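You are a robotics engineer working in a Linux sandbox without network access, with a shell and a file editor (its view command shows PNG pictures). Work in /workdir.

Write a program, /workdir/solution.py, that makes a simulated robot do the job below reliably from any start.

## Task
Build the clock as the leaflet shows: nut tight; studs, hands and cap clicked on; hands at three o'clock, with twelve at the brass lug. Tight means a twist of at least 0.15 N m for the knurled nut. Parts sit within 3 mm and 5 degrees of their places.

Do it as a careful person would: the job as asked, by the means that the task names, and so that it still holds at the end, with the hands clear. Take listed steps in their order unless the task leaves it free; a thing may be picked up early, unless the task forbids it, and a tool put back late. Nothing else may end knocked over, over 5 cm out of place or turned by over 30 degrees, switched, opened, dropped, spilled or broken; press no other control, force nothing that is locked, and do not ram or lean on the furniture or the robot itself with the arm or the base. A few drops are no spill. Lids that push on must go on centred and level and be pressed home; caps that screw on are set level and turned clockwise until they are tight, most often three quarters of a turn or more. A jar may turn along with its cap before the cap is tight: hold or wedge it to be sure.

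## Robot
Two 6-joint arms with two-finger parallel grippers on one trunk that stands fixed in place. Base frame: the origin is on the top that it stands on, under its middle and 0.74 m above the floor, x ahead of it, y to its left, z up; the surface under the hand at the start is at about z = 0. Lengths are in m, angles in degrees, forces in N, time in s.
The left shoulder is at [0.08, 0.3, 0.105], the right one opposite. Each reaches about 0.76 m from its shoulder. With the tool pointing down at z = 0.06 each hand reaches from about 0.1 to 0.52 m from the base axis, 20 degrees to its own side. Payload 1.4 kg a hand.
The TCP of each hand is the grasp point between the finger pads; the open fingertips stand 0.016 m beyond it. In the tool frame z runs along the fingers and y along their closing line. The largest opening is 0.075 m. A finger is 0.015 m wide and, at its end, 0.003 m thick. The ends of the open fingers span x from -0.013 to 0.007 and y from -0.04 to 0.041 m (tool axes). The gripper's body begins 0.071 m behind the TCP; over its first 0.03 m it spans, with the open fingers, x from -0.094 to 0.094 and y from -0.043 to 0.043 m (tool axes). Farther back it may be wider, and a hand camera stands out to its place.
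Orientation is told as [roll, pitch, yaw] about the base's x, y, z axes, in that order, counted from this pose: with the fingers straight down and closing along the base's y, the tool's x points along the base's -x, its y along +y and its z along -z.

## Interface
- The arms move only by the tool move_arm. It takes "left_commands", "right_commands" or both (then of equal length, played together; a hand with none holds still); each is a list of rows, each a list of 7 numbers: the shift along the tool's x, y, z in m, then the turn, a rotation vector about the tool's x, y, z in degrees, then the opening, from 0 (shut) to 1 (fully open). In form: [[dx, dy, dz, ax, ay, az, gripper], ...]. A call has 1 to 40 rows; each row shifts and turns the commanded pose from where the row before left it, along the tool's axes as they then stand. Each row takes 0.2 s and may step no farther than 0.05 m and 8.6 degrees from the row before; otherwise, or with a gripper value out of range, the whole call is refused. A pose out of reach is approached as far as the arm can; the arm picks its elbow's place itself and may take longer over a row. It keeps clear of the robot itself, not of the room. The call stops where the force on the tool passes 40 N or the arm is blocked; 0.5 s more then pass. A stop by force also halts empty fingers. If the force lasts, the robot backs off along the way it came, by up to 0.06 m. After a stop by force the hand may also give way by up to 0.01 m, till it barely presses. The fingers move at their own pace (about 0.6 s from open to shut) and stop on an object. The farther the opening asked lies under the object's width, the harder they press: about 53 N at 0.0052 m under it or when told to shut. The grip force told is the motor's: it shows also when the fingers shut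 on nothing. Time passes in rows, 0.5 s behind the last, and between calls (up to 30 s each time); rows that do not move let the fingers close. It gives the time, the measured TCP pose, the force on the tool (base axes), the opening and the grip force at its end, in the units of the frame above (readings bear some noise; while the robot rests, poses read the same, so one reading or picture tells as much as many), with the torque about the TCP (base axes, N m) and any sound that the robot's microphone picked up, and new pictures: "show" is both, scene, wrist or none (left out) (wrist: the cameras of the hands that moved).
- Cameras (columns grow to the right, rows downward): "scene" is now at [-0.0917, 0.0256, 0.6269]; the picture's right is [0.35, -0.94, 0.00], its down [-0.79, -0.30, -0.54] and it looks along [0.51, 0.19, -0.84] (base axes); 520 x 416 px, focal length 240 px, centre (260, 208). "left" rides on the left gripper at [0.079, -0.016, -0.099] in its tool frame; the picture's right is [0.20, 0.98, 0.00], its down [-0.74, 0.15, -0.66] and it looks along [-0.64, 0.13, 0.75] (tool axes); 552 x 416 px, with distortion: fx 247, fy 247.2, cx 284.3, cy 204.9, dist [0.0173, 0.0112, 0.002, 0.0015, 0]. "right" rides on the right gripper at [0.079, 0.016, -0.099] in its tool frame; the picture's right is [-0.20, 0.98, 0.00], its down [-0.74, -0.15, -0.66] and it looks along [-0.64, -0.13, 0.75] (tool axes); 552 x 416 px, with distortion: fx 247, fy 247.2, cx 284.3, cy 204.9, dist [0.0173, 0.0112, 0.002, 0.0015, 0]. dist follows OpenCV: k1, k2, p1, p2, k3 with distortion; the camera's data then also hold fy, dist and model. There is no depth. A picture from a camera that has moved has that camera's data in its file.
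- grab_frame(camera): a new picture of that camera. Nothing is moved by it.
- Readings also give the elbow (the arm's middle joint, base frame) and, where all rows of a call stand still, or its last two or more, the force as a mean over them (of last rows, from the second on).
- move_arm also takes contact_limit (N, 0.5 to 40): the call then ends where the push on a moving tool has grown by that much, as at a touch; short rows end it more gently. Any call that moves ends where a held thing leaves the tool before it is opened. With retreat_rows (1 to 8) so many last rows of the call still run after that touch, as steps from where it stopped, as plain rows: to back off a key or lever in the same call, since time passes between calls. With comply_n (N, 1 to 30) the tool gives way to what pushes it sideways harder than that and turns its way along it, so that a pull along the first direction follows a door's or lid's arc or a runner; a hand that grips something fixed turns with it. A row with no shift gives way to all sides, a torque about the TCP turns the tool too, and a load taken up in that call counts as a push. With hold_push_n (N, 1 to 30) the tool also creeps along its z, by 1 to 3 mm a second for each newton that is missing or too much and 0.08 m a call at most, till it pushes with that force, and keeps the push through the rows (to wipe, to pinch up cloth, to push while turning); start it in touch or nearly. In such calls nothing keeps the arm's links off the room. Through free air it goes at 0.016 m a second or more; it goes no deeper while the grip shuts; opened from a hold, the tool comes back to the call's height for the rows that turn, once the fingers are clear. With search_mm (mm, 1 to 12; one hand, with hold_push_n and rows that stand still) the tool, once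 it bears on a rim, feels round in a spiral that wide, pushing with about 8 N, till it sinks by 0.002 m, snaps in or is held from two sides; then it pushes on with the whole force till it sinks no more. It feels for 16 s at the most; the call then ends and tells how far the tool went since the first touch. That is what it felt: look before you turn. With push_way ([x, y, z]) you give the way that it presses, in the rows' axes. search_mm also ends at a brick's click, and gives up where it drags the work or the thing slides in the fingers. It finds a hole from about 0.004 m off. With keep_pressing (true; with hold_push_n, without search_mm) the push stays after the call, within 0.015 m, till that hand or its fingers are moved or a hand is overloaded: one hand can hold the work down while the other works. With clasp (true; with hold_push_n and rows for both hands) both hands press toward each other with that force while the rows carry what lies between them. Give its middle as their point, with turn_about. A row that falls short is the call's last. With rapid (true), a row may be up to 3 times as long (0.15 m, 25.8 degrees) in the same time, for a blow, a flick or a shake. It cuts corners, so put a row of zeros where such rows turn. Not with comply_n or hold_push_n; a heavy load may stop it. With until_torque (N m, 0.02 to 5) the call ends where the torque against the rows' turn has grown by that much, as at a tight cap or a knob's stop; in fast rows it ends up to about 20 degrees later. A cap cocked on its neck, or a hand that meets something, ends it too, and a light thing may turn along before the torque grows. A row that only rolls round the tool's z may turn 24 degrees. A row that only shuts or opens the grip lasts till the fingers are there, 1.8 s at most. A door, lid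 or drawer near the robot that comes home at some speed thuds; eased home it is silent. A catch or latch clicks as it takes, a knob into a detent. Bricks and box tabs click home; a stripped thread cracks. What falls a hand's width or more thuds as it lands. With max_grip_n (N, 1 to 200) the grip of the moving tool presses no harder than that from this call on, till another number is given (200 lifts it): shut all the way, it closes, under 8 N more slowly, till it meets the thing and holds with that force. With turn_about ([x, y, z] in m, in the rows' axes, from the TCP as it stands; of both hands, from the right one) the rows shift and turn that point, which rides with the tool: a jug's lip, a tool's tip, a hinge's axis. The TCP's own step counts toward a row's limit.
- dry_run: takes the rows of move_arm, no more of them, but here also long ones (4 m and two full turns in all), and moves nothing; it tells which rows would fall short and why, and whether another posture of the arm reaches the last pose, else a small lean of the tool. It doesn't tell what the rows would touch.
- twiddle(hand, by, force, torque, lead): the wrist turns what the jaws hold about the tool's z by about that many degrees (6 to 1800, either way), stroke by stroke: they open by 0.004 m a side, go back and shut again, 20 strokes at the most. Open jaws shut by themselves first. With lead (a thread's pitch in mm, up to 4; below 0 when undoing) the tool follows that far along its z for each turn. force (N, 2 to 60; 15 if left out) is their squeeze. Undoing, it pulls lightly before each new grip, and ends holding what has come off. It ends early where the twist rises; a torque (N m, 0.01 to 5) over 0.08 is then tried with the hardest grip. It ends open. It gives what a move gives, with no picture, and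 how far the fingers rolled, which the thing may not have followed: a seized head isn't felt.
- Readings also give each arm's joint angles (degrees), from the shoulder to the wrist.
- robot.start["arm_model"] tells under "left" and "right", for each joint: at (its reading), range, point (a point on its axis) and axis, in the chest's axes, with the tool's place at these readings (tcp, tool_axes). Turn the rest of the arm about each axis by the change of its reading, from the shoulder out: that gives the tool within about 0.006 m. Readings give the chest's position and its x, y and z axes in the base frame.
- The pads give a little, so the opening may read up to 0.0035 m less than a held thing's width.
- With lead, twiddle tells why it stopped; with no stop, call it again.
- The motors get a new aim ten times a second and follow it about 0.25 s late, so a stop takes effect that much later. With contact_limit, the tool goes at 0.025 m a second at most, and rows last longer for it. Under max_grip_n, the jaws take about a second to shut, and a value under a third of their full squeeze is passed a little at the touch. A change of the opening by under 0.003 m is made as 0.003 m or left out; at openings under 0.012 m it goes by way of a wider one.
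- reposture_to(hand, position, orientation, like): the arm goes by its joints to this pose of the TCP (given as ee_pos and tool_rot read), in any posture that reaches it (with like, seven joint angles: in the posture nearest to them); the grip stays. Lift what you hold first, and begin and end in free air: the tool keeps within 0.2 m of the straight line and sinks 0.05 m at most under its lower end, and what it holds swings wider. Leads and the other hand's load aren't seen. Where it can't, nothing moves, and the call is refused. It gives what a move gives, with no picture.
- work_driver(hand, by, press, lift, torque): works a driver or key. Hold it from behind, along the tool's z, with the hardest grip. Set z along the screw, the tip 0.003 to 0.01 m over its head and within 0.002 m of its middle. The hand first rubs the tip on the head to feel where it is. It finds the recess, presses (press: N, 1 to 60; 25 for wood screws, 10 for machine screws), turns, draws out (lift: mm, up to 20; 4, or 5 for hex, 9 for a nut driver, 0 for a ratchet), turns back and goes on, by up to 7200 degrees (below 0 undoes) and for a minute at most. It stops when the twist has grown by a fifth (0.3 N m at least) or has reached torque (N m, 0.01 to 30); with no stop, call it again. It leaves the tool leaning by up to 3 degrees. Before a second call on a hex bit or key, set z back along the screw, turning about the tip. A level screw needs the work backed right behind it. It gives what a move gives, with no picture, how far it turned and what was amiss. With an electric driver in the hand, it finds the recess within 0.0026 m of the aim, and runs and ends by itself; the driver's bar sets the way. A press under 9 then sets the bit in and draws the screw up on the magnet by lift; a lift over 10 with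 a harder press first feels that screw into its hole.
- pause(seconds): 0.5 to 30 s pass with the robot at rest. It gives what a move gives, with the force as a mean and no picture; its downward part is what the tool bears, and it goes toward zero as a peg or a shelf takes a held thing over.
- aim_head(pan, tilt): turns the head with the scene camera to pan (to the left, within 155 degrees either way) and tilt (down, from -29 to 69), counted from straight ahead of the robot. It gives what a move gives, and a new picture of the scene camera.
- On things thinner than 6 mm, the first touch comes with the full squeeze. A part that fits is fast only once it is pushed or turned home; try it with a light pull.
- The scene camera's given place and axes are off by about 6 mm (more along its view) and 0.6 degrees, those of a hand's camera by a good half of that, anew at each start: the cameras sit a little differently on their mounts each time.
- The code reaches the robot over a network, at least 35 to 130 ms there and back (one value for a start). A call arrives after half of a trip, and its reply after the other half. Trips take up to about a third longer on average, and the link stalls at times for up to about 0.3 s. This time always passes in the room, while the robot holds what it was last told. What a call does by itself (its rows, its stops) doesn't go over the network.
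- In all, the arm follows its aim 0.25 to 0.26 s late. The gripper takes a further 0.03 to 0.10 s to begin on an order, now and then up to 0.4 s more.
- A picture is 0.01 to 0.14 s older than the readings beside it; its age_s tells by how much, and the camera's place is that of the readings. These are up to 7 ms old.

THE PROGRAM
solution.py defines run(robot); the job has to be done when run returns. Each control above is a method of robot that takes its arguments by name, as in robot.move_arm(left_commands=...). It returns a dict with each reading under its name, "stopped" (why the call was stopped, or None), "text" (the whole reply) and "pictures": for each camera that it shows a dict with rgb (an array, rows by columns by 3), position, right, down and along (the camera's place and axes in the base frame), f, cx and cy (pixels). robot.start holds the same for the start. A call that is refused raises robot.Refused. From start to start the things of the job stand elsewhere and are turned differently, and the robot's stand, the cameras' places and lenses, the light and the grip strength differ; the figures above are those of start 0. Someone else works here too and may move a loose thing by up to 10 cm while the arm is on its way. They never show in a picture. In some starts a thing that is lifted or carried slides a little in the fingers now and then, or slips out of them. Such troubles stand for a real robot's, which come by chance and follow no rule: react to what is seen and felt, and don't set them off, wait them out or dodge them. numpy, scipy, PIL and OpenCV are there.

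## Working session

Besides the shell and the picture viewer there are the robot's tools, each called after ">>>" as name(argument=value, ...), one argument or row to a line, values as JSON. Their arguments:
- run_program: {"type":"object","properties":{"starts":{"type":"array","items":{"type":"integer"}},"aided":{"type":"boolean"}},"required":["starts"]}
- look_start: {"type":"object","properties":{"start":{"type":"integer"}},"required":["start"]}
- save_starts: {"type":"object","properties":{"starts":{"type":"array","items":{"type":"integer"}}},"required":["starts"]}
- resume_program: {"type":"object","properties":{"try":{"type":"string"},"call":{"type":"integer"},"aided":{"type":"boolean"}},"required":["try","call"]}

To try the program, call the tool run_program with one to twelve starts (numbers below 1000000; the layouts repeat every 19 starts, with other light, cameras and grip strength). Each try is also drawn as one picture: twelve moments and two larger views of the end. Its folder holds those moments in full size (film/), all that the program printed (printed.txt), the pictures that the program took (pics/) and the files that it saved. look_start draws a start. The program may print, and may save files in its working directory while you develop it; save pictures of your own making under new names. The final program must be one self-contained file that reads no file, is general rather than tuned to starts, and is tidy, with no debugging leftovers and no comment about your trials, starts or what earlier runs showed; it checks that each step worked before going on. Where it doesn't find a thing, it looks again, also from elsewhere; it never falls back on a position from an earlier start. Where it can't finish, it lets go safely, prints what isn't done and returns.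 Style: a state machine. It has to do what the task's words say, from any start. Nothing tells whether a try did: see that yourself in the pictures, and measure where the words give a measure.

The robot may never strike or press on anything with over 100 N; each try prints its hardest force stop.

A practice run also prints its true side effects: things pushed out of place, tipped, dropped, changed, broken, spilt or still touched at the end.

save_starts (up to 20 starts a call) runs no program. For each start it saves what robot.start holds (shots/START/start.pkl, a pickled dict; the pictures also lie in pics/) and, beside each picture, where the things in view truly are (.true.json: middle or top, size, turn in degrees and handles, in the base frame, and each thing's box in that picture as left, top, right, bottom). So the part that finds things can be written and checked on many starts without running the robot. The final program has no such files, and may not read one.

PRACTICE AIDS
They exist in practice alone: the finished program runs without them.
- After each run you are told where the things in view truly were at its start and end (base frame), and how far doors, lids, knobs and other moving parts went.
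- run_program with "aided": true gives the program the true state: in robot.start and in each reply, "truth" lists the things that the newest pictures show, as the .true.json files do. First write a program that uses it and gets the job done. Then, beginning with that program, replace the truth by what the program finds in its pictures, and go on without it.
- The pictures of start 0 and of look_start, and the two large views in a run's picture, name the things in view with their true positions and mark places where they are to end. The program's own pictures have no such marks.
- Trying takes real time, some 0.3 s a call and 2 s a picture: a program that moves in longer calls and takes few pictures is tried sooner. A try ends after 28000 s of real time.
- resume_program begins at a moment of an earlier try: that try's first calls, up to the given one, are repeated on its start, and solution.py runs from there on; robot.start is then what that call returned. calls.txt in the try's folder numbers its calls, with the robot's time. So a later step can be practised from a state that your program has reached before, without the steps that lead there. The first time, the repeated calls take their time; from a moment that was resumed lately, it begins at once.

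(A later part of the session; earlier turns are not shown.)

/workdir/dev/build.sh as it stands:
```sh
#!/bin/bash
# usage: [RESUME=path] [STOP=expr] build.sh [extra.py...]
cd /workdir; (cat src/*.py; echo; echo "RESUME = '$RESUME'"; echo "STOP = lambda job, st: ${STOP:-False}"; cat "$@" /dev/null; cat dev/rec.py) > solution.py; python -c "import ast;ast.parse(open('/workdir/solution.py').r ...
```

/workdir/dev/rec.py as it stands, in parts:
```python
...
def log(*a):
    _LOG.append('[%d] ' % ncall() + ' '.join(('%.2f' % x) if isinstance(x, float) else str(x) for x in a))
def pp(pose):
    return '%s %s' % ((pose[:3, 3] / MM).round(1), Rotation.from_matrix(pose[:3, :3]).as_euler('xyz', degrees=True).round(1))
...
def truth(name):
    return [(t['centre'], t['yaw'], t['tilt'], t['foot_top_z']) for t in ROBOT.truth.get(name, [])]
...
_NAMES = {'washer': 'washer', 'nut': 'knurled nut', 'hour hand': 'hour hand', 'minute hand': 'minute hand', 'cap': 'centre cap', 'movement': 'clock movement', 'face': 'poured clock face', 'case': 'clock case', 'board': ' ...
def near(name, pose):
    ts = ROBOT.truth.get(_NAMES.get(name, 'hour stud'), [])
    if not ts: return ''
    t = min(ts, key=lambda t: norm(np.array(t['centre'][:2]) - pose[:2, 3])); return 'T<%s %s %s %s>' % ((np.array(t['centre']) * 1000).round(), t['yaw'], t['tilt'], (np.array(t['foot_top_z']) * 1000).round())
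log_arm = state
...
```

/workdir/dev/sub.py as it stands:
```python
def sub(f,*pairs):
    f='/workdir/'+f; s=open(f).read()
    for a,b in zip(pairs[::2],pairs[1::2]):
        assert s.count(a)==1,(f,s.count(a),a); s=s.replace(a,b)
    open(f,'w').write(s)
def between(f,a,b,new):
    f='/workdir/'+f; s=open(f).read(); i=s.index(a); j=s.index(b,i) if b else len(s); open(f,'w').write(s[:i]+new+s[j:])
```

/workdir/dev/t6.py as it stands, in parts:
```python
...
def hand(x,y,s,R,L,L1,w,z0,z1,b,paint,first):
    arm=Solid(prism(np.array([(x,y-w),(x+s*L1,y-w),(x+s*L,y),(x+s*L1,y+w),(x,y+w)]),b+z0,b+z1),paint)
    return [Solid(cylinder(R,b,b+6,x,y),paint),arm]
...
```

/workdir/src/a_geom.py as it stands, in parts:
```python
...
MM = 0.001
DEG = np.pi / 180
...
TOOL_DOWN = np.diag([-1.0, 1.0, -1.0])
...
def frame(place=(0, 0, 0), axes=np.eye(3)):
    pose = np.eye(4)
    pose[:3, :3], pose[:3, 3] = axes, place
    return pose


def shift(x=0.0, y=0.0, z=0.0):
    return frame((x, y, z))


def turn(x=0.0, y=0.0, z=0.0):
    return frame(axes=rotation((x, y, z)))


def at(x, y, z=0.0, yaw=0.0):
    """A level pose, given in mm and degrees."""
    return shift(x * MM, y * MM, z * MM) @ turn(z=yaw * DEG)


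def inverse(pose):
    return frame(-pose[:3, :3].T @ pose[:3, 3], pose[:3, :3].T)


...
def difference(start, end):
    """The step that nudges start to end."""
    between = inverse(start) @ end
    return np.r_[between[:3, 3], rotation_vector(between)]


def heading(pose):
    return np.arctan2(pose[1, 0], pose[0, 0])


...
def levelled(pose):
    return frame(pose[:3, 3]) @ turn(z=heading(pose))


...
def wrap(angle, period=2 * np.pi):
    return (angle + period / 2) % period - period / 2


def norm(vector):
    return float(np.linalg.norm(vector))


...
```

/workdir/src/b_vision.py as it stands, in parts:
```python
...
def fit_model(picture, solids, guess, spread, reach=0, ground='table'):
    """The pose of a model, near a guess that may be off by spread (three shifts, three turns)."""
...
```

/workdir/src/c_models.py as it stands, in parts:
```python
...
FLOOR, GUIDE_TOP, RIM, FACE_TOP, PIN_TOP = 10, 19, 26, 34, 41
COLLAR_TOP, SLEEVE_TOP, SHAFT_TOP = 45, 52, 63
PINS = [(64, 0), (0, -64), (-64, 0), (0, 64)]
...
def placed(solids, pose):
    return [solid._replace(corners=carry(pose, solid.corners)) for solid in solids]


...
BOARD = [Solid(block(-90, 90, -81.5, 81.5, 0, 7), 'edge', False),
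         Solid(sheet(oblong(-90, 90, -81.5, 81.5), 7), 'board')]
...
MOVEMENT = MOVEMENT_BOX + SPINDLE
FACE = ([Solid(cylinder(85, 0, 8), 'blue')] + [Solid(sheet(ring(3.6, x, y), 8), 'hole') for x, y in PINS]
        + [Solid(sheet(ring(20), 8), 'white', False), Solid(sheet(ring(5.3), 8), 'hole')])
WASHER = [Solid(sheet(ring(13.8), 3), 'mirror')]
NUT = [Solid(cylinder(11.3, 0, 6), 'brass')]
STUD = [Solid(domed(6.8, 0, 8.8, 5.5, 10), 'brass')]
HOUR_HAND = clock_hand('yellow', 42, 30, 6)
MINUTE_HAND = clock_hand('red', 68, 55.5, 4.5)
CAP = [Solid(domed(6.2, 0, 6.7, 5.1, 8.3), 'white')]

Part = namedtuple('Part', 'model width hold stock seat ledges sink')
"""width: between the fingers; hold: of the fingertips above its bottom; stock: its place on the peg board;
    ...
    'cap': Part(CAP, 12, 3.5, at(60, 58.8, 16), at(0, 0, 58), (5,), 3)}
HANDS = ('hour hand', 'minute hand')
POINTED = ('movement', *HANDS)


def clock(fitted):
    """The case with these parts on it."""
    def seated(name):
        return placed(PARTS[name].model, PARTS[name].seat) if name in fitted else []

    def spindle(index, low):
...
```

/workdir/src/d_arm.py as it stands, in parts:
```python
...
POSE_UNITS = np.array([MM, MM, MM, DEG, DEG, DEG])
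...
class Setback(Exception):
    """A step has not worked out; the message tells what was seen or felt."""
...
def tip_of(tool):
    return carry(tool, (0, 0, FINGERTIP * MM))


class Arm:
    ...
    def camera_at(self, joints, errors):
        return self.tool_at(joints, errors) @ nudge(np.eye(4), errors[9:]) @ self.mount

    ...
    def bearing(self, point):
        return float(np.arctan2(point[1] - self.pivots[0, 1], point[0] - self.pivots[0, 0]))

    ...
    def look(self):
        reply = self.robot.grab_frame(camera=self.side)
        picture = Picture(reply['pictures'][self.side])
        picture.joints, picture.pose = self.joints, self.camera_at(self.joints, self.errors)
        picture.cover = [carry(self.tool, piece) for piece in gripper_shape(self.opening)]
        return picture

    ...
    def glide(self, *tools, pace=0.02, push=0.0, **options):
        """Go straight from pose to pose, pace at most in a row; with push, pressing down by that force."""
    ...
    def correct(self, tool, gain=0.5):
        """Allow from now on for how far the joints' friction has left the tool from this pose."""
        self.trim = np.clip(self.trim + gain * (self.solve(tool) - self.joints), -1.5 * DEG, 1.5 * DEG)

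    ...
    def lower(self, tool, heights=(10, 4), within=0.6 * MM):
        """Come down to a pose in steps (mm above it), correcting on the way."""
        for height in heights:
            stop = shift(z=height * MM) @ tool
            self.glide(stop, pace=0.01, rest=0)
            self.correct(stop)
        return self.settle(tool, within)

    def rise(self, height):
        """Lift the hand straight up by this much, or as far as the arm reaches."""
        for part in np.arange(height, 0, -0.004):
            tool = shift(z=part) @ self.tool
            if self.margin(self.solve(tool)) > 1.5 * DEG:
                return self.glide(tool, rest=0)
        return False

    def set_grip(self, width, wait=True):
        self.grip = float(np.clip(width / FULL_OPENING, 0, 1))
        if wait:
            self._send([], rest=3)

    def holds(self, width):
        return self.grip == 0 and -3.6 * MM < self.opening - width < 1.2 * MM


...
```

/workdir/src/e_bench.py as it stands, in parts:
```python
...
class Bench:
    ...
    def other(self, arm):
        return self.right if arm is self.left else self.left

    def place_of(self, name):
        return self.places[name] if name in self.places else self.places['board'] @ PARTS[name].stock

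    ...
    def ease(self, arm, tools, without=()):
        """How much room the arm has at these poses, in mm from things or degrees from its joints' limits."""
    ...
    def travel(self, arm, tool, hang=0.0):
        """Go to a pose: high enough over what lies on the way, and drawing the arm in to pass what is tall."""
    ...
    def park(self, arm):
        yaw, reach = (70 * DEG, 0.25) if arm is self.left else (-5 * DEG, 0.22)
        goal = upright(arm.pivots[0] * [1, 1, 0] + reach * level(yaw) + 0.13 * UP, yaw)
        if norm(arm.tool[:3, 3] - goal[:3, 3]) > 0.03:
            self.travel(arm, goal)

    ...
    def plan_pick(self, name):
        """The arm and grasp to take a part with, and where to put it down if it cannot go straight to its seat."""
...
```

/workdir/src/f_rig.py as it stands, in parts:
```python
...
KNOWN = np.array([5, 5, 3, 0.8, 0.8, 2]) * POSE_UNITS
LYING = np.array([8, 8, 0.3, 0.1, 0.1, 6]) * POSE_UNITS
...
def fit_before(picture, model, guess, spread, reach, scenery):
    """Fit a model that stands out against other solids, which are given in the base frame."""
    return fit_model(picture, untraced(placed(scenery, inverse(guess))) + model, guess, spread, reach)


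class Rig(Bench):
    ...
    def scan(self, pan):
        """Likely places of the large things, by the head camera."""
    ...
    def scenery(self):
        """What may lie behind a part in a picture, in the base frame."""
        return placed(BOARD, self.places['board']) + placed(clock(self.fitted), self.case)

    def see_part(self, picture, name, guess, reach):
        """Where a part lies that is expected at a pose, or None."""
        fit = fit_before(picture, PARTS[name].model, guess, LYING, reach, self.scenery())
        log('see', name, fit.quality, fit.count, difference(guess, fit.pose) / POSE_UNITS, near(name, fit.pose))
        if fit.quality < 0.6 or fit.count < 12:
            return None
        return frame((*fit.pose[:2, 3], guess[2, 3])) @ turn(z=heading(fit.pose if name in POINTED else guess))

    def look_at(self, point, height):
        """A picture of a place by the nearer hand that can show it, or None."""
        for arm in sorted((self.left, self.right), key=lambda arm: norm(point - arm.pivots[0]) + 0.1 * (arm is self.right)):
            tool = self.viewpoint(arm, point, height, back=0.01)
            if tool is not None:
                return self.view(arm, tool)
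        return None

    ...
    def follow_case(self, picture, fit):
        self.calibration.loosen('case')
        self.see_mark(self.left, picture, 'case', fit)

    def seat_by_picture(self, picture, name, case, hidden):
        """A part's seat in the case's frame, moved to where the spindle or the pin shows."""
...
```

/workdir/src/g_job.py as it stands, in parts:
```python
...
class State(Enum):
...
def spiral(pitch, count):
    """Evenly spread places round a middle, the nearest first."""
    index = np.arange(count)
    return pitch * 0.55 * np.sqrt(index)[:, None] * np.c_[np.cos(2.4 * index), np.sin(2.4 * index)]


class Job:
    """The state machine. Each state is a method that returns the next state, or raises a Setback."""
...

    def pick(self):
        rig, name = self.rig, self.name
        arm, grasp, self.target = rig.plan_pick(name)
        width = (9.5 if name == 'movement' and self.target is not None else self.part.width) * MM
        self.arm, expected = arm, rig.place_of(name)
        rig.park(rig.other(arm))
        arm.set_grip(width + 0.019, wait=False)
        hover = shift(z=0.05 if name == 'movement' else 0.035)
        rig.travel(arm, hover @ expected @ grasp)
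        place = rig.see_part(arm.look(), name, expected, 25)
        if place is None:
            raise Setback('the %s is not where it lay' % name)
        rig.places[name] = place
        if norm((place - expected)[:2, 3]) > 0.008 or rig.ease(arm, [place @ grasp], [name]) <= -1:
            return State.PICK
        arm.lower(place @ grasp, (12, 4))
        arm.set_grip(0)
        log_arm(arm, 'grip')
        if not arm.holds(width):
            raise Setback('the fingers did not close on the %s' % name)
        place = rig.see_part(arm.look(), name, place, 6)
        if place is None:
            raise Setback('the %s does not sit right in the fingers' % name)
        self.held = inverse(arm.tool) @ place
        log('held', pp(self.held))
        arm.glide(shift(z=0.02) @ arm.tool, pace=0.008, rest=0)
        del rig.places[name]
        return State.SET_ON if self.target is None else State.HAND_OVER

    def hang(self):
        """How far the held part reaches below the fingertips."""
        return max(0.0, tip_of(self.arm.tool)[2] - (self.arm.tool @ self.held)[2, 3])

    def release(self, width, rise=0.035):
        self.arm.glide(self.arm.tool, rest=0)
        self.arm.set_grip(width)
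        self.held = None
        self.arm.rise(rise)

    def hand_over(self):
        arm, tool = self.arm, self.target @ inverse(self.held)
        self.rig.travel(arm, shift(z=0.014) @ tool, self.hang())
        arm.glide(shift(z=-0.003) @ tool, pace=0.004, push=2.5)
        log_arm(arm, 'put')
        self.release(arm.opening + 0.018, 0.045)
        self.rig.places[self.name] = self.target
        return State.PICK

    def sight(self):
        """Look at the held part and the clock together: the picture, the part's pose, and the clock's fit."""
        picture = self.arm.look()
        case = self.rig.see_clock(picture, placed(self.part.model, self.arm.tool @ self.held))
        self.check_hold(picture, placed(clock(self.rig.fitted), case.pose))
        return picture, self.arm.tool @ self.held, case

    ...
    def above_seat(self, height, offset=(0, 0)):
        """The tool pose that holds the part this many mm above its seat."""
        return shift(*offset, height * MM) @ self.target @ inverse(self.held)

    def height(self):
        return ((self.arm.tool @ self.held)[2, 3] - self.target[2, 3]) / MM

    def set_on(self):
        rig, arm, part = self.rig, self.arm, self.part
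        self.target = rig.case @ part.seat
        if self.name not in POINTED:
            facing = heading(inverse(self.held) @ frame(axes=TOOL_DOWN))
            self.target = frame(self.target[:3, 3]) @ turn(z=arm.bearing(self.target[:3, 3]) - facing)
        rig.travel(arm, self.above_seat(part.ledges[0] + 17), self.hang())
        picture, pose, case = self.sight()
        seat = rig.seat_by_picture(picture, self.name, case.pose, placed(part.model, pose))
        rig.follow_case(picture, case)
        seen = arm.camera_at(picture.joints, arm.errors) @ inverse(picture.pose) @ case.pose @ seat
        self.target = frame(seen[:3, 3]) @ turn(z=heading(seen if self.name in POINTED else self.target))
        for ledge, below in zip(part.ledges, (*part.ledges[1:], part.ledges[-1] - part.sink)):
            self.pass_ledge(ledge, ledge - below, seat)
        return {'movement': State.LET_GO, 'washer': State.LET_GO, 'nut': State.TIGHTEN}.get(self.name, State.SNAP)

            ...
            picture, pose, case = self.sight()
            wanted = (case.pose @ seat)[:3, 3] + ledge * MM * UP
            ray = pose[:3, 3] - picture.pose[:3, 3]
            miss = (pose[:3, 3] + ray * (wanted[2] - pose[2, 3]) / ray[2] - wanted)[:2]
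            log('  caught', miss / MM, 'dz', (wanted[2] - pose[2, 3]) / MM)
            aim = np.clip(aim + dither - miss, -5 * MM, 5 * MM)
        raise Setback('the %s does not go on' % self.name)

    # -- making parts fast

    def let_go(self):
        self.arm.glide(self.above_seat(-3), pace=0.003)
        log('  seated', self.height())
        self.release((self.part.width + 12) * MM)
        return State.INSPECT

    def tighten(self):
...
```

```bash
cd /workdir && python - <<'EOF'
import sys; sys.path.insert(0,'dev')
from sub import *
between('src/c_models.py', "Part = namedtuple", "HANDS = (", '''Part = namedtuple('Part', 'model width hold stock seat ledges probe')
"""width: between the fingers; hold: of the fingertips above its bottom; stock: its place on the peg board;
seat: its place in the case; ledges: heights above the seat where it can catch on its way down;
probe: how far off the middle it is sure to rest on the first ledge."""
PARTS = {
    'movement': Part(MOVEMENT, 56, 3, None, at(0, 0, FLOOR), (9,), 0),
    'face': Part(FACE, 8, 2, None, at(0, 0, RIM), (), 0),
    'washer': Part(WASHER, 28, -1, at(-60, 58.8, 16), at(0, 0, FACE_TOP), (29, 18, 11), 8),
    'nut': Part(NUT, 23, 1, at(0, 58.8, 16), at(0, 0, 37), (26, 15), 7),
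    **{'stud at %d' % hour: Part(STUD, 14, 3, at(x, -61.4, 16), at(*pin, FACE_TOP), (7,), 4.5)
       for hour, x, pin in zip((12, 3, 6, 9), (-66, -22, 22, 66), PINS)},
    'hour hand': Part(HOUR_HAND, 16, 1.5, at(-70, 18.4, 16), at(0, 0, COLLAR_TOP, -90), (18, 7), 5),
    'minute hand': Part(MINUTE_HAND, 16, 1.5, at(60, -21.4, 16, 180), at(0, 0, SLEEVE_TOP), (11,), 4.5),
    'cap': Part(CAP, 12, 2.5, at(60, 58.8, 16), at(0, 0, 58), (5,), 3.5)}
''')
sub('src/c_models.py', "POINTED = ('movement', *HANDS)\n", '''POINTED = ('movement', *HANDS)


def resting(name, place):
    """The pose of a part on a flat top: a hand tips over until its point touches."""
    droop = {'hour hand': 3.5 * DEG, 'minute hand': 2 * DEG}.get(name, 0.0)
    return levelled(place) @ shift(z=8 * MM * droop) @ turn(y=droop)
''')
sub('src/d_arm.py', '''    def rise(self''', '''    def touch(self, tool, deepest):
        """Feel down from a pose in short steps; tells whether something bears the hand."""
        for depth in np.arange(0, deepest, 2.5 * MM):
            self.glide(shift(z=-depth) @ tool, pace=0.003, rest=0)
            lag = self.tool[2, 3] - tool[2, 3] + depth
            log('   touch', depth / MM, lag / MM, self.reply[self.side + '_force'])
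            if lag > 2.5 * MM:
                return True
        return False

    def rise(self''')
between('src/f_rig.py', "    def see_part", "    def look_at", '''    def see_board(self, picture):
        """The board's pose by this picture, or None."""
        fit = fit_model(picture, BOARD, self.places['board'], KNOWN, 15)
        log('board', fit.quality, fit.count, difference(self.places['board'], fit.pose) / POSE_UNITS)
        return fit.pose if fit.quality > 0.5 else None

    def see_part(self, picture, name, guess, reach):
        """Where a part lies that is expected at a pose, or None."""
        fit = fit_before(picture, PARTS[name].model, guess, LYING, reach, self.scenery())
        log('see', name, fit.quality, fit.count, difference(guess, fit.pose) / POSE_UNITS, near(name, fit.pose))
        if fit.quality < 0.55 or fit.count < 8:
            return None
        turned = heading(fit.pose) - heading(guess) if name in POINTED else 0.0
        return frame((*fit.pose[:2, 3], guess[2, 3])) @ turn(z=turned) @ frame(axes=guess[:3, :3])

''')
between('src/g_job.py', "    def pick(self)", "    def hang", '''    def pick(self):
        rig, name = self.rig, self.name
        arm, grasp, self.target = rig.plan_pick(name)
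        by_spindle = name == 'movement' and self.target is not None
        width = (9.5 if by_spindle else self.part.width) * MM
        self.arm, expected, stocked = arm, rig.place_of(name), name not in rig.places

        def see(guess, reach):
            found = rig.see_part(picture, name, guess, reach)
            if found is None:
                raise Setback('the %s is not where it lay' % name)
            return found

        rig.park(rig.other(arm))
        arm.set_grip(width + 0.019, wait=False)
        rig.travel(arm, shift(z=0.05 if name == 'movement' else 0.035) @ expected @ grasp)
        picture = arm.look()
        board = rig.see_board(picture) if stocked else None
        place = see(expected if board is None else levelled(board @ self.part.stock), 12 if stocked else 35)
        if norm((place - expected)[:2, 3]) > 0.012 or rig.ease(arm, [place @ grasp], [name]) <= -1:
            rig.places[name] = place
            return State.PICK
        arm.glide(shift(z=0.012) @ place @ grasp, pace=0.01, rest=0)
        arm.correct(shift(z=0.012) @ place @ grasp)
        if not stocked and not by_spindle and arm.touch(shift(z=0.002) @ place @ grasp, 0.015):
            picture = arm.look()
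            place = see(shift(z=tip_of(arm.tool)[2] - place[2, 3]) @ place, 12)
        arm.lower(place @ grasp, (4,))
        arm.set_grip(0)
        log_arm(arm, 'grip')
        if not arm.holds(width):
            raise Setback('the fingers did not close on the %s' % name)
        picture = arm.look()
        self.held = inverse(arm.tool) @ see(place, 6)
        log('held', pp(self.held))
        rig.places.pop(name, None)
        arm.glide(shift(z=0.02) @ arm.tool, pace=0.008, rest=0)
        return State.SET_ON if self.target is None else State.HAND_OVER

''')
between('src/g_job.py', "    def hand_over(self)", "    def sight", '''    def hand_over(self):
        arm, tool = self.arm, self.target @ inverse(self.held)
        self.rig.travel(arm, shift(z=0.014) @ tool, self.hang())
        arm.correct(shift(z=0.014) @ tool)
        arm.touch(shift(z=0.002) @ tool, 0.012)
        log_arm(arm, 'put')
        self.release(arm.opening + 0.018, 0.045)
        self.rig.places[self.name] = resting(self.name, self.target)
        return State.PICK

''')
between('src/g_job.py', "    def set_on(self)", "    # -- making parts fast", '''    def aim_at(self, seat, share=1.0):
        """Move the target toward a seat as a picture has shown it."""
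        turned = wrap(heading(seat) - heading(self.target)) if self.name in POINTED else 0.0
        self.target = frame(share * (seat - self.target)[:3, 3]) @ self.target @ turn(z=share * turned)

    def set_on(self):
        rig, arm, part = self.rig, self.arm, self.part
        self.target = rig.case @ part.seat
        if self.name not in POINTED:
            facing = heading(inverse(self.held) @ frame(axes=TOOL_DOWN))
            self.target = frame(self.target[:3, 3]) @ turn(z=arm.bearing(self.target[:3, 3]) - facing)
        rig.travel(arm, self.above_seat(part.ledges[0] + 17), self.hang())
        picture, pose, case = self.sight()
        seat = rig.seat_by_picture(picture, self.name, case.pose, placed(part.model, pose))
        rig.follow_case(picture, case)
        self.aim_at(arm.camera_at(picture.joints, arm.errors) @ inverse(picture.pose) @ case.pose @ seat)
        if part.probe:
            self.probe(seat)
        aim = np.zeros(2)
        for ledge in part.ledges:
            aim = self.pass_ledge(ledge, seat, aim)
        return {'movement': State.LET_GO, 'washer': State.LET_GO, 'nut': State.TIGHTEN}.get(self.name, State.SNAP)

    def probe(self, seat):
        """Rest the part beside its way in. Its height is then known, so that a picture tells just where it is."""
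        arm, ledge = self.arm, self.part.ledges[0]
        aside = self.part.probe * MM * arm.tool[:2, 1]
        arm.glide(self.above_seat(ledge + 7, aside), pace=0.005, rest=0)
        arm.correct(self.above_seat(ledge + 7, aside))
        if not arm.touch(self.above_seat(ledge - 1, aside), 0.008) or abs(self.height() - ledge) > 5:
            raise Setback('the %s does not come to rest where it should' % self.name)
        log('  probed', self.height() - ledge)
        picture, pose, case = self.sight()
        self.aim_at(case.pose @ seat)
        ray = pose[:3, 3] - picture.pose[:3, 3]
        self.held = inverse(arm.tool) @ frame(ray * (ledge - self.height()) * MM / ray[2]) @ pose
        log('  held', pp(self.held), 'aside', aside / MM, 'at', ((arm.tool @ self.held) - self.target)[:2, 3] / MM)

    def pass_ledge(self, ledge, seat, aim):
        """Lower the part past a height at which it can catch. Where it does, lift it and aim better."""
        arm, through = self.arm, ledge - min(3.0, 0.35 * ledge)
        for dither in spiral(0.4 * MM, 30):
            if self.height() > ledge - 3:
                arm.glide(self.above_seat(ledge + 7, aim + dither), pace=0.01, rest=0)
            for depth in (5, 8):
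                arm.glide(self.above_seat(ledge - depth, aim + dither), pace=0.003, rest=0)
                miss = (arm.tool @ self.held - self.target)[:2, 3]
                log('  peck', ledge, 'h', self.height() - ledge, 'miss', miss / MM, 'aim', aim / MM, arm.reply['left_force'])
                if self.height() < through:
                    return aim
                if self.height() > ledge - 0.8:
                    break
            seen = self.sight()[2].pose @ seat
            log('  caught', (arm.tool @ self.held - seen)[:3, 3] / MM)
            seen[2, 3] = self.target[2, 3]
            self.aim_at(seen, 0.5)
            aim = np.clip(aim - 0.45 * (miss - dither), -5 * MM, 5 * MM)
        raise Setback('the %s does not go on' % self.name)

''')
EOF
cat > dev/xskip.py <<'EOF'
def _recover(self):
    rig, arm = self.rig, self.arm
    try:
        log_arm(arm, 'recover'); arm.look(); arm.rise(0.03); arm.look()
        if arm.opening < 0.002 or arm.grip > 0:
            arm.load = (0.0, np.zeros(3))
            rig.look_at(tip_of(arm.tool), 0.1)
        rig.scan(10)
        log('TRUTH', {k: truth(v) for k, v in _NAMES.items()}, truth('hour stud'))
    except Setback as e: log('again', e)
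    return State.END
Job.recover = _recover
EOF
dev/build.sh dev/xskip.py
```

```text
(no output)
```

>>> run_program(
  starts=[0,1,2,3,4,5,6,7],
  aided=true,
)

```text
start 0: the program ran to its end; ended at 288 s after 203 calls; force stops 0; side effects: clock washer is still touched; picture: runs/026_start0/film.png
truly, at the start (base frame, m): clock movement middle [0.394, -0.02, 0.027], turned 31.0 degrees; poured clock face middle [0.239, 0.381, 0.034], turned -89.0 degrees; washer middle [0.23, -0.026, 0.018], turned -65.0 degrees; knurled nut middle [0.255, -0.08, 0.019], turned -65.0 degrees; hour stud middle [0.119, -0.072, 0.022], turned -65.0 degrees; hour stud middle [0.137, -0.111, 0.022], turned -65.0 degrees; hour stud middle [0.156, -0.151, 0.022], turned -65.0 degrees; hour stud middle [0.175, -0.191, 0.022], turned -65.0 degrees; hour hand middle [0.197, -0.049, 0.019], turned -65.0 degrees; minute hand middle [0.196, -0.141, 0.019], turned 25.0 degrees; clock case middle [0.307, 0.15, 0.021], turned -90.0 degrees; clock leaflet middle [0.614, 0.157, 0.133], turned -88.0 degrees; long frame rail middle [0.282, 0.505, 0.011], turned 0.0 degrees; peg board middle [0.202, -0.105, 0.01], turned -65.0 degrees; short frame rail middle [0.282, 0.554, 0.011], turned 0.0 degrees; long frame rail middle [0.282, 0.603, 0.011], turned 0.0 degrees
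truly, at the end (base frame, m): clock movement middle [0.282, 0.15, 0.037], turned -90.0 degrees; poured clock face middle [0.286, 0.15, 0.03], turned -90.0 degrees; washer middle [0.156, 0.526, 0.127], turned 67.0 degrees; knurled nut middle [0.255, -0.08, 0.019], turned -65.0 degrees; hour stud middle [0.119, -0.072, 0.022], turned -65.0 degrees; hour hand middle [0.197, -0.049, 0.019], turned -65.0 degrees; minute hand middle [0.196, -0.141, 0.019], turned 25.0 degrees; centre cap middle [0.281, -0.135, 0.021], turned -65.0 degrees; long frame rail middle [0.282, 0.505, 0.011], turned 0.0 degrees; short frame rail middle [0.282, 0.554, 0.011], turned 0.0 degrees; long frame rail middle [0.282, 0.603, 0.011], turned 0.0 degrees; drying puck middle [0.239, 0.377, 0.015], turned -107.0 degrees; short frame rail middle [0.282, 0.652, 0.011], turned 0.0 degrees; peg board middle [0.202, -0.105, 0.01], turned -65.0 degrees; back board middle [0.282, 0.83, 0.016], turned -90.0 degrees; clock case middle [0.307, 0.15, 0.021], turned -90.0 degrees

start 1: the program ran to its end; ended at 726 s after 533 calls; force stops 0; side effects: clock hour is still touched; picture: runs/026_start1/film.png
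truly, at the start (base frame, m): clock movement middle [0.462, -0.032, 0.027], turned 131.0 degrees; poured clock face middle [0.325, 0.348, 0.034], turned -82.0 degrees; washer middle [0.358, 0.006, 0.018], turned -83.0 degrees; knurled nut middle [0.365, -0.054, 0.019], turned -83.0 degrees; hour hand middle [0.319, -0.006, 0.019], turned -83.0 degrees; minute hand middle [0.289, -0.093, 0.019], turned 7.0 degrees; centre cap middle [0.372, -0.113, 0.021], turned -83.0 degrees; drying puck middle [0.325, 0.348, 0.015], turned -102.0 degrees; clock case middle [0.357, 0.15, 0.021], turned -90.0 degrees; long frame rail middle [0.332, 0.505, 0.011], turned 0.0 degrees; peg board middle [0.307, -0.06, 0.01], turned -83.0 degrees; short frame rail middle [0.332, 0.554, 0.011], turned 0.0 degrees; clock leaflet middle [0.676, 0.197, 0.133], turned -91.0 degrees; long frame rail middle [0.332, 0.603, 0.011], turned 0.0 degrees; short frame rail middle [0.332, 0.652, 0.011], turned 0.0 degrees
truly, at the end (base frame, m): clock movement middle [0.333, 0.152, 0.037], turned -91.0 degrees; poured clock face middle [0.337, 0.152, 0.03], turned -91.0 degrees; washer middle [0.337, 0.151, 0.035], turned -71.0 degrees; knurled nut middle [0.337, 0.152, 0.04], turned -148.0 degrees; hour stud middle [0.401, 0.15, 0.04], turned -47.0 degrees; hour stud middle [0.336, 0.087, 0.04], turned -59.0 degrees; hour stud middle [0.274, 0.152, 0.04], turned -53.0 degrees; hour stud middle [0.339, 0.215, 0.04], turned -124.0 degrees; hour hand middle [0.147, 0.543, 0.13], turned 71.0 degrees; minute hand middle [0.289, -0.093, 0.019], turned 7.0 degrees; centre cap middle [0.372, -0.113, 0.021], turned -83.0 degrees; long frame rail middle [0.332, 0.505, 0.011], turned 0.0 degrees; short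 frame rail middle [0.332, 0.554, 0.011], turned 0.0 degrees; long frame rail middle [0.332, 0.603, 0.011], turned 0.0 degrees; short frame rail middle [0.332, 0.652, 0.011], turned 0.0 degrees; drying puck middle [0.319, 0.34, 0.015], turned -103.0 degrees

start 2: the program ran to its end; ended at 491 s after 304 calls; force stops 0; side effects: clock washer is still touched; clock nut is still touched; picture: runs/026_start2/film.png
truly, at the start (base frame, m): clock movement middle [0.462, -0.09, 0.027], turned -168.0 degrees; poured clock face middle [0.338, 0.364, 0.034], turned -79.0 degrees; washer middle [0.311, 0.012, 0.018], turned -97.0 degrees; knurled nut middle [0.304, -0.048, 0.019], turned -97.0 degrees; hour hand middle [0.27, 0.01, 0.019], turned -97.0 degrees; minute hand middle [0.22, -0.068, 0.019], turned -7.0 degrees; drying puck middle [0.338, 0.364, 0.015], turned -99.0 degrees; clock case middle [0.357, 0.15, 0.021], turned -90.0 degrees; clock leaflet middle [0.621, 0.205, 0.133], turned -81.0 degrees; long frame rail middle [0.332, 0.505, 0.011], turned 0.0 degrees; short frame rail middle [0.332, 0.554, 0.011], turned 0.0 degrees; peg board middle [0.245, -0.04, 0.01], turned -97.0 degrees; long frame rail middle [0.332, 0.603, 0.011], turned 0.0 degrees; short frame rail middle [0.332, 0.652, 0.011], turned 0.0 degrees
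truly, at the end (base frame, m): clock movement middle [0.136, 0.531, 0.124], turned -92.0 degrees; poured clock face middle [0.14, 0.531, 0.117], turned -92.0 degrees; washer middle [0.139, 0.531, 0.125], turned -86.0 degrees; knurled nut middle [0.14, 0.531, 0.129], turned 170.0 degrees; hour hand middle [0.27, 0.01, 0.019], turned -97.0 degrees; minute hand middle [0.22, -0.068, 0.019], turned -7.0 degrees; centre cap middle [0.296, -0.107, 0.021], turned -97.0 degrees; short frame rail middle [0.332, 0.554, 0.011], turned 0.0 degrees; long frame rail middle [0.332, 0.505, 0.011], turned 0.0 degrees; long frame rail middle [0.332, 0.603, 0.011], turned 0.0 degrees; short frame rail middle [0.332, 0.652, 0.011], turned 0.0 degrees; drying puck middle [0.338, 0.362, 0.015], turned -99.0 degrees; peg board middle [0.246, -0.041, 0.01], turned -97.0 degrees; back board middle [0.332, 0.83, 0.016], turned -90.0 degrees; clock case middle [0.356, 0.151, 0.021], turned -90.0 degrees

start 3: the program ran to its end; ended at 274 s after 173 calls; force stops 0; side effects: none; picture: runs/026_start3/film.png
truly, at the start (base frame, m): clock movement middle [0.494, 0.043, 0.027], turned -174.0 degrees; poured clock face middle [0.22, 0.31, 0.034], turned -79.0 degrees; washer middle [0.462, -0.066, 0.018], turned -92.0 degrees; knurled nut middle [0.459, -0.126, 0.019], turned -92.0 degrees; hour stud middle [0.337, -0.187, 0.022], turned -92.0 degrees; hour hand middle [0.421, -0.071, 0.019], turned -92.0 degrees; minute hand middle [0.378, -0.153, 0.019], turned -2.0 degrees; centre cap middle [0.457, -0.186, 0.021], turned -92.0 degrees; long frame rail middle [0.332, 0.455, 0.011], turned 0.0 degrees; peg board middle [0.401, -0.124, 0.01], turned -92.0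 degrees; clock case middle [0.357, 0.1, 0.021], turned -90.0 degrees; short frame rail middle [0.332, 0.504, 0.011], turned 0.0 degrees; long frame rail middle [0.332, 0.553, 0.011], turned 0.0 degrees; short frame rail middle [0.332, 0.602, 0.011], turned 0.0 degrees; clock leaflet middle [0.649, 0.026, 0.133], turned -91.0 degrees
truly, at the end (base frame, m): clock movement middle [0.333, 0.1, 0.037], turned -90.0 degrees; poured clock face middle [0.337, 0.1, 0.03], turned -90.0 degrees; washer middle [0.338, 0.1, 0.036], turned 48.0 degrees; knurled nut middle [0.459, -0.126, 0.019], turned -92.0 degrees; hour stud middle [0.342, -0.055, 0.022], turned -92.0 degrees; hour stud middle [0.34, -0.099, 0.022], turned -92.0 degrees; hour stud middle [0.339, -0.143, 0.022], turned -92.0 degrees; hour stud middle [0.337, -0.187, 0.022], turned -92.0 degrees; hour hand middle [0.421, -0.071, 0.019], turned -92.0 degrees; minute hand middle [0.378, -0.153, 0.019], turned -2.0 degrees; centre cap middle [0.457, -0.186, 0.021], turned -92.0 degrees; long frame rail middle [0.332, 0.553, 0.011], turned 0.0 degrees; short frame rail middle [0.332, 0.504, 0.011], turned 0.0 degrees; short frame rail middle [0.332, 0.602, 0.011], turned 0.0 degrees; long frame rail middle [0.332, 0.455, 0.011], turned 0.0 degrees; drying puck middle [0.219, 0.308, 0.015], turned -99.0 degrees

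start 4: the program ran to its end; ended at 832 s after 569 calls; force stops 0; side effects: none; picture: runs/026_start4/film.png
truly, at the start (base frame, m): clock movement middle [0.384, -0.111, 0.027], turned -22.0 degrees; poured clock face middle [0.326, 0.346, 0.034], turned -90.0 degrees; washer middle [0.261, -0.038, 0.018], turned -119.0 degrees; knurled nut middle [0.231, -0.091, 0.019], turned -119.0 degrees; hour stud middle [0.137, -0.013, 0.022], turned -119.0 degrees; hour stud middle [0.116, -0.051, 0.022], turned -119.0 degrees; hour stud middle [0.095, -0.09, 0.022], turned -119.0 degrees; hour hand middle [0.222, -0.025, 0.019], turned -119.0 degrees; minute hand middle [0.147, -0.078, 0.019], turned -29.0 degrees; drying puck middle [0.326, 0.346, 0.015], turned -110.0 degrees; clock case middle [0.357, 0.15, 0.021], turned -90.0 degrees; long frame rail middle [0.332, 0.505, 0.011], turned 0.0 degrees; clock leaflet middle [0.623, 0.175, 0.133], turned -74.0 degrees; short frame rail middle [0.332, 0.554, 0.011], turned 0.0 degrees; long frame rail middle [0.332, 0.603, 0.011], turned 0.0 degrees; peg board middle [0.18, -0.062, 0.01], turned -119.0 degrees
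truly, at the end (base frame, m): clock movement middle [0.333, 0.152, 0.037], turned -92.0 degrees; poured clock face middle [0.337, 0.152, 0.03], turned -91.0 degrees; washer middle [0.336, 0.152, 0.035], turned -105.0 degrees; knurled nut middle [0.337, 0.152, 0.04], turned -148.0 degrees; hour stud middle [0.401, 0.15, 0.04], turned -72.0 degrees; hour stud middle [0.336, 0.088, 0.04], turned -79.0 degrees; hour stud middle [0.273, 0.153, 0.04], turned -71.0 degrees; hour stud middle [0.338, 0.216, 0.04], turned -139.0 degrees; hour hand middle [0.336, 0.135, 0.048], turned -93.0 degrees; minute hand middle [0.367, 0.151, 0.054], turned -91.0 degrees; centre cap middle [0.325, 0.182, 0.039], turned 161.0 degrees; short frame rail middle [0.332, 0.554, 0.011], turned 0.0 degrees; long frame rail middle [0.332, 0.505, 0.011], turned 0.0 degrees; long frame rail middle [0.332, 0.603, 0.011], turned 0.0 degrees; short frame rail middle [0.332, 0.652, 0.011], turned 0.0 degrees; drying puck middle [0.324, 0.342, 0.015], turned -111.0 degrees

start 5: the program ran to its end; ended at 43 s after 23 calls; force stops 0; side effects: none; picture: runs/026_start5/film.png
truly, at the start (base frame, m): clock movement middle [0.492, -0.046, 0.027], turned 103.0 degrees; poured clock face middle [0.242, 0.386, 0.034], turned -89.0 degrees; washer middle [0.312, 0.004, 0.018], turned -100.0 degrees; knurled nut middle [0.302, -0.055, 0.019], turned -100.0 degrees; hour hand middle [0.272, 0.004, 0.019], turned -100.0 degrees; minute hand middle [0.218, -0.071, 0.019], turned -10.0 degrees; clock case middle [0.357, 0.15, 0.021], turned -90.0 degrees; long frame rail middle [0.332, 0.505, 0.011], turned 0.0 degrees; clock leaflet middle [0.659, 0.202, 0.133], turned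 -88.0 degrees; short frame rail middle [0.332, 0.554, 0.011], turned 0.0 degrees; peg board middle [0.244, -0.045, 0.01], turned -100.0 degrees; long frame rail middle [0.332, 0.603, 0.011], turned 0.0 degrees; short frame rail middle [0.332, 0.652, 0.011], turned 0.0 degrees
truly, at the end (base frame, m): clock movement middle [0.492, -0.046, 0.027], turned 103.0 degrees; poured clock face middle [0.242, 0.386, 0.034], turned -89.0 degrees; washer middle [0.312, 0.004, 0.018], turned -100.0 degrees; knurled nut middle [0.302, -0.055, 0.019], turned -100.0 degrees; hour hand middle [0.272, 0.004, 0.019], turned -100.0 degrees; minute hand middle [0.218, -0.071, 0.019], turned -10.0 degrees; centre cap middle [0.291, -0.114, 0.021], turned -100.0 degrees; long frame rail middle [0.332, 0.505, 0.011], turned 0.0 degrees; short frame rail middle [0.332, 0.554, 0.011], turned 0.0 degrees; long frame rail middle [0.332, 0.603, 0.011], turned 0.0 degrees; short frame rail middle [0.332, 0.652, 0.011], turned 0.0 degrees; peg board middle [0.244, -0.045, 0.01], turned -100.0 degrees; back board middle [0.332, 0.83, 0.016], turned -90.0 degrees; clock case middle [0.357, 0.15, 0.021], turned -90.0 degrees

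start 6: the program ran to its end; ended at 195 s after 121 calls; force stops 0; side effects: none; picture: runs/026_start6/film.png
truly, at the start (base frame, m): clock movement middle [0.467, -0.094, 0.027], turned -7.0 degrees; poured clock face middle [0.386, 0.338, 0.034], turned -80.0 degrees; washer middle [0.274, -0.035, 0.018], turned -82.0 degrees; knurled nut middle [0.282, -0.095, 0.019], turned -82.0 degrees; hour stud middle [0.172, -0.176, 0.022], turned -82.0 degrees; hour hand middle [0.235, -0.047, 0.019], turned -82.0 degrees; minute hand middle [0.207, -0.135, 0.019], turned 8.0 degrees; drying puck middle [0.386, 0.338, 0.015], turned -100.0 degrees; clock case middle [0.357, 0.15, 0.021], turned -90.0 degrees; long frame rail middle [0.332, 0.505, 0.011], turned 0.0 degrees; short frame rail middle [0.332, 0.554, 0.011], turned 0.0 degrees; peg board middle [0.224, -0.102, 0.01], turned -82.0 degrees; clock leaflet middle [0.617, 0.073, 0.133], turned -90.0 degrees; long frame rail middle [0.332, 0.603, 0.011], turned 0.0 degrees; short frame rail middle [0.332, 0.652, 0.011], turned 0.0 degrees
truly, at the end (base frame, m): clock movement middle [0.333, 0.15, 0.037], turned -90.0 degrees; poured clock face middle [0.386, 0.338, 0.034], turned -80.0 degrees; washer middle [0.274, -0.035, 0.018], turned -82.0 degrees; knurled nut middle [0.282, -0.095, 0.019], turned -82.0 degrees; hour hand middle [0.235, -0.047, 0.019], turned -82.0 degrees; minute hand middle [0.207, -0.135, 0.019], turned 8.0 degrees; centre cap middle [0.29, -0.154, 0.021], turned -82.0 degrees; short frame rail middle [0.332, 0.554, 0.011], turned 0.0 degrees; long frame rail middle [0.332, 0.505, 0.011], turned 0.0 degrees; long frame rail middle [0.332, 0.603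, 0.011], turned 0.0 degrees; short frame rail middle [0.332, 0.652, 0.011], turned 0.0 degrees; peg board middle [0.224, -0.102, 0.01], turned -82.0 degrees; drying puck middle [0.386, 0.338, 0.015], turned -100.0 degrees; back board middle [0.332, 0.83, 0.016], turned -90.0 degrees; clock case middle [0.357, 0.15, 0.021], turned -90.0 degrees

start 7: the program ran to its end; ended at 42 s after 23 calls; force stops 0; side effects: none; picture: runs/026_start7/film.png
truly, at the start (base frame, m): clock movement middle [0.408, -0.195, 0.027], turned -5.0 degrees; poured clock face middle [0.22, 0.245, 0.034], turned -78.0 degrees; washer middle [0.314, -0.177, 0.018], turned -117.0 degrees; knurled nut middle [0.287, -0.231, 0.019], turned -117.0 degrees; hour hand middle [0.275, -0.166, 0.019], turned -117.0 degrees; minute hand middle [0.202, -0.222, 0.019], turned -27.0 degrees; long frame rail middle [0.282, 0.405, 0.011], turned 0.0 degrees; clock leaflet middle [0.529, 0.122, 0.133], turned -90.0 degrees; peg board middle [0.235, -0.205, 0.01], turned -117.0 degrees; short frame rail middle [0.282, 0.454, 0.011], turned 0.0 degrees; long frame rail middle [0.282, 0.503, 0.011], turned 0.0 degrees; clock case middle [0.307, 0.05, 0.021], turned -90.0 degrees; short frame rail middle [0.282, 0.552, 0.011], turned 0.0 degrees
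truly, at the end (base frame, m): clock movement middle [0.408, -0.195, 0.027], turned -5.0 degrees; poured clock face middle [0.22, 0.245, 0.034], turned -78.0 degrees; washer middle [0.314, -0.177, 0.018], turned -117.0 degrees; knurled nut middle [0.287, -0.231, 0.019], turned -117.0 degrees; hour stud middle [0.15, -0.236, 0.022], turned -117.0 degrees; hour hand middle [0.275, -0.166, 0.019], turned -117.0 degrees; minute hand middle [0.202, -0.222, 0.019], turned -27.0 degrees; centre cap middle [0.26, -0.285, 0.021], turned -117.0 degrees; peg board middle [0.235, -0.205, 0.01], turned -117.0 degrees; short frame rail middle [0.282, 0.552, 0.011], turned 0.0 degrees; long frame rail middle [0.282, 0.503, 0.011], turned 0.0 degrees; short frame rail middle [0.282, 0.454, 0.011], turned 0.0 degrees; long frame rail middle [0.282, 0.405, 0.011], turned 0.0 degrees; back board middle [0.282, 0.73, 0.016], turned -90.0 degrees; painted panel middle [0.196, 0.903, 0.009], turned 98.0 degrees; clock case middle [0.307, 0.05, 0.021], turned -90.0 degrees
```

```bash
cd /workdir; cat > dev/tail.sh <<'EOF'
#!/bin/bash
# usage: tail.sh RUN [lines before first setback]
for d in /workdir/runs/$1*; do echo "== $(basename $d)"; grep -v -e travel -e taken -e settle $d/log.txt | grep -m1 -B${2:-7} -e SETBACK -e Traceback | cut -c1-${3:-160}; done
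EOF
chmod +x dev/tail.sh; dev/tail.sh 026 9
```

```text
== 026_start0
[190]   probed 0.17
[191] clock 0.90 [-0.74 -0.74 -1.66  0.06  0.14 -0.24] T<[307. 150.  21.] -90.0 0 [ 0. 41.]>
[191] in hand 0.50 42 px 0.29 [ 0.03 -0.12  0.2   0.01 -0.93  0.05] T<[293. 157.  65.] -36.0 1 [63. 66.]>
[191]   held [-0.7  0.2 14.9] [-180.    -0.  -176.3] aside [4.35 6.72] at [7.7  7.52]
[193]   peck 29 h -4.47 miss [1.62 1.11] aim [0. 0.] [-0.2, -0.1, 0.8]
[195]   peck 18 h -3.57 miss [1.74 1.03] aim [0. 0.] [1.2, -0.1, 1.0]
[197]   peck 11 h -0.21 miss [ 2.59 -0.74] aim [0. 0.] [3.4, -0.7, 3.7]
[198] clock 0.94 [-1.09 -1.43 -1.32  0.04  0.05 -0.34] T<[307. 150.  21.] -90.0 0 [ 0. 41.]>
[198] in hand 0.43 42 px 3.69 [-1.15  0.05  1.2  -0.   14.12  0.05] T<[289. 150.  46.] -36.0 1 [44. 48.]>
[198] SETBACK washer the washer is not to be seen in the fingers
== 026_start1
[523]   peck 7 h -0.69 miss [-0.65 -1.04] aim [4.09 4.88] [-0.7, 0.2, 3.2]
[524] clock 0.79 [-0.41 -1.16 -0.18  0.46  0.59  0.22] T<[358. 151.  21.] -91.0 0 [ 0. 41.]>
[524] in hand 1.00 26 px 0.74 [ 1.78  0.06 -0.92 -0.01 -4.05 -0.19] T<[336. 136.  55.] -91.0 3 [51. 59.]>
[524]   caught [-0.28 -0.3   5.77]
[526]   peck 7 h -0.99 miss [-0.26 -0.34] aim [4.21 4.85] [0.4, -0.7, 3.1]
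[527]   peck 7 h -1.12 miss [-0.08 -0.1 ] aim [4.21 4.85] [1.4, -1.6, 3.9]
[528] clock 0.76 [-0.01 -0.62 -0.65  0.42  0.56  0.25] T<[358. 151.  21.] -91.0 0 [ 0. 41.]>
[528] in hand 1.00 26 px 0.76 [ 1.85  0.05 -1.   -0.01 -4.14 -0.21] T<[336. 136.  55.] -91.0 3 [51. 60.]>
[528]   caught [-0.28 -0.3   5.81]
[528] SETBACK hour hand the hour hand does not go on
== 026_start2
[268] nut grip left tip [336.5 152.   38.7] F [-0.7, 0.4, 0.5] T [-0.03, -0.03, 0.0] open 22.3 50.00
[269] stroke left tip [335.8 149.1  37.8] F [0.5, -0.7, 2.6] T [0.03, 0.08, 0.03] open 21.1 50.20
[276] nut grip left tip [337.2 151.9  38.8] F [-0.8, 0.3, 0.8] T [-0.03, 0.01, 0.01] open 22.6 50.70
[277] stroke left tip [336.6 150.3  37.8] F [0.6, -0.9, 2.2] T [0.01, 0.12, 0.01] open 22.5 50.30
[282] nut grip left tip [336.4 152.2  38.5] F [-0.9, -0.4, -0.1] T [0.02, -0.03, 0.01] open 22.6 50.00
[283] stroke left tip [335.9 150.   37.8] F [1.7, -1.5, 3.9] T [0.01, 0.03, 0.02] open 22.6 49.70
[288] nut grip left tip [336.5 152.1  38.3] F [0.3, 0.1, -0.2] T [-0.01, 0.07, 0.05] open 21.3 49.40
[289] stroke left tip [335.5 150.3  37.6] F [0.9, -1.2, 3.5] T [0.09, 0.14, 0.04] open 21.1 49.80
[299] nut grip left tip [336.2 152.1  35.1] F [-0.2, -0.3, -0.4] T [0.0, -0.01, 0.0] open 24.9 49.80
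[299] SETBACK nut the fingers did not close on the nut
== 026_start3
[156] clock 0.92 [ 0.29 -0.37 -1.45 -0.03  0.05 -0.07] T<[357. 100.  21.] -90.0 0 [ 0. 41.]>
[156] in hand 0.59 43 px 2.00 [ 0.23 -0.2   0.59  0.03 -8.17  0.  ] T<[343. 106.  65.] 48.0 0 [63. 66.]>
[156]   held [-2.3 -0.2 16.5] [171.9   0.9  95.3] aside [4.66 6.5 ] at [6.94 5.07]
[158]   peck 29 h -4.32 miss [ 1.02 -0.17] aim [0. 0.] [0.2, 0.1, -0.5]
[160]   peck 18 h -4.83 miss [ 0.77 -0.56] aim [0. 0.] [1.4, 0.1, -0.1]
[162]   peck 11 h -4.13 miss [ 0.46 -0.32] aim [0. 0.] [-1.2, -0.3, 0.9]
[162] ===== LET_GO washer t=259
[163]   seated 1.46
[166] ===== INSPECT washer t=264
[166] SETBACK washer the left hand cannot reach the place
== 026_start4
[545]   push 13 [ 0.98  0.99 -0.72] [0.4, -0.6, 13.4] 
[546]   push 18 [ 0.87  0.77 -1.22] [-0.6, 0.4, 16.8] 
[547]   push 22 [ 0.92  0.67 -1.53] [-1.0, 0.5, 20.2] 
[550] ===== PRESS cap t=810
[557]   push 10 [ 0.38 -0.37 -3.15] [1.0, 0.2, 8.6] 
[558]   push 20 [ 0.81 -0.58 -4.14] [0.5, -0.5, 17.8] 
[559]   push 26 [ 0.71 -0.59 -4.65] [0.1, -0.3, 23.9] 
[560]   push 31 [-0.95 -0.44 -6.36] [0.8, 0.8, 27.0] 
[561]   push 35 [-1.36 -0.03 -8.87] [0.3, 0.3, 28.4] 
[562] SETBACK cap the cap does not click on
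== 026_start5
[3] scan {'case': [(0.84, 337.0, 144.0), (0.43, 232.0, -18.0)], 'board': [(0.88, 244.0, -48.0), (0.64, 340.0, 153.0)], 'face': [(0.34, 247.0, 372.0), (0.17, 316
[3] ===== CALIBRATE None t=6
[4] fingers right 1.00 [ 1.62 -0.7   2.63]
[6] mark right board 0.96 [-26.27  -5.45   3.75   2.72   4.35  -3.71]
[8] mark right board 0.88 [ 0.94  1.53  1.57 -0.09 -0.34  0.14]
[10] mark right board 0.96 [-0.27  0.27 -0.96  0.47  0.07 -0.43]
[12] mark right board 0.94 [-0.16 -0.98 -0.22 -0.09  0.33  0.15]
[14] mark right case 0.82 [-2.78  9.04  1.9   0.54  0.38 -1.84]
[15] fingers left 0.48 [-0.86  8.6   1.85]
[15] SETBACK None the left camera does not show the fingers
== 026_start6
[110] ===== INSPECT movement t=178
[112] clock 0.78 [-0.55 -0.52 -0.03  0.02 -0.05 -0.02] T<[357. 150.  21.] -90.0 0 [ 0. 41.]>
[112] inspect movement 0.84 [ 0.71 -0.51 -0.09 -0.01  0.02 -0.14] T<[333. 150.  37.] -90.0 0 [10. 63.]>
[112] ===== CHOOSE movement t=179
[112] ===== FIND face t=179
[114] face 0.99 0.67 0.97 [385.6 339.7  29. ] [ 0.4 -0.2  9.7] T<[386. 338.  34.] -80.0 0 [30. 38.]>
[114] find face 0.97 [385.6 339.7  29. ] [ 0.4 -0.2  9.7] T<[386. 338.  34.] -80.0 0 [30. 38.]>
[114] ===== LIFT_FACE face t=182
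[114] face plans [(12, 'left', -1, -48, 14, -58), (14, 'left', -1, -52, 19, -62), (17, 'left', -1, -48, 19, -58), (19, 'left', -1, -52, 24, -62)]
[114] SETBACK face the left hand cannot reach the place
== 026_start7
[3] scan {'case': [(0.82, 283.0, 48.0), (0.43, 223.0, -168.0)], 'board': [(0.9, 229.0, -204.0), (0.65, 286.0, 42.0)], 'face': [(0.52, 220.0, 243.0), (0.19, 157.
[3] ===== CALIBRATE None t=7
[4] fingers right 0.98 [ 3.96 -0.24  1.2 ]
[6] mark right board 0.95 [ 0.64  3.44  1.74 -1.78 -0.37 -0.23]
[8] mark right board 0.88 [-0.31  0.98  0.99 -0.47 -0.97  0.43]
[10] mark right board 0.85 [ 1.21 -0.35 -0.44  0.37 -0.45 -0.47]
[12] mark right board 0.90 [ 0.   -0.56 -0.67  0.04  0.04  0.11]
[14] mark right case 0.75 [ 3.59  3.29  2.82  0.74 -0.29 -1.38]
[15] fingers left 0.73 [ 2.99 -0.14 -2.94]
[15] SETBACK None the left camera does not show the fingers
```

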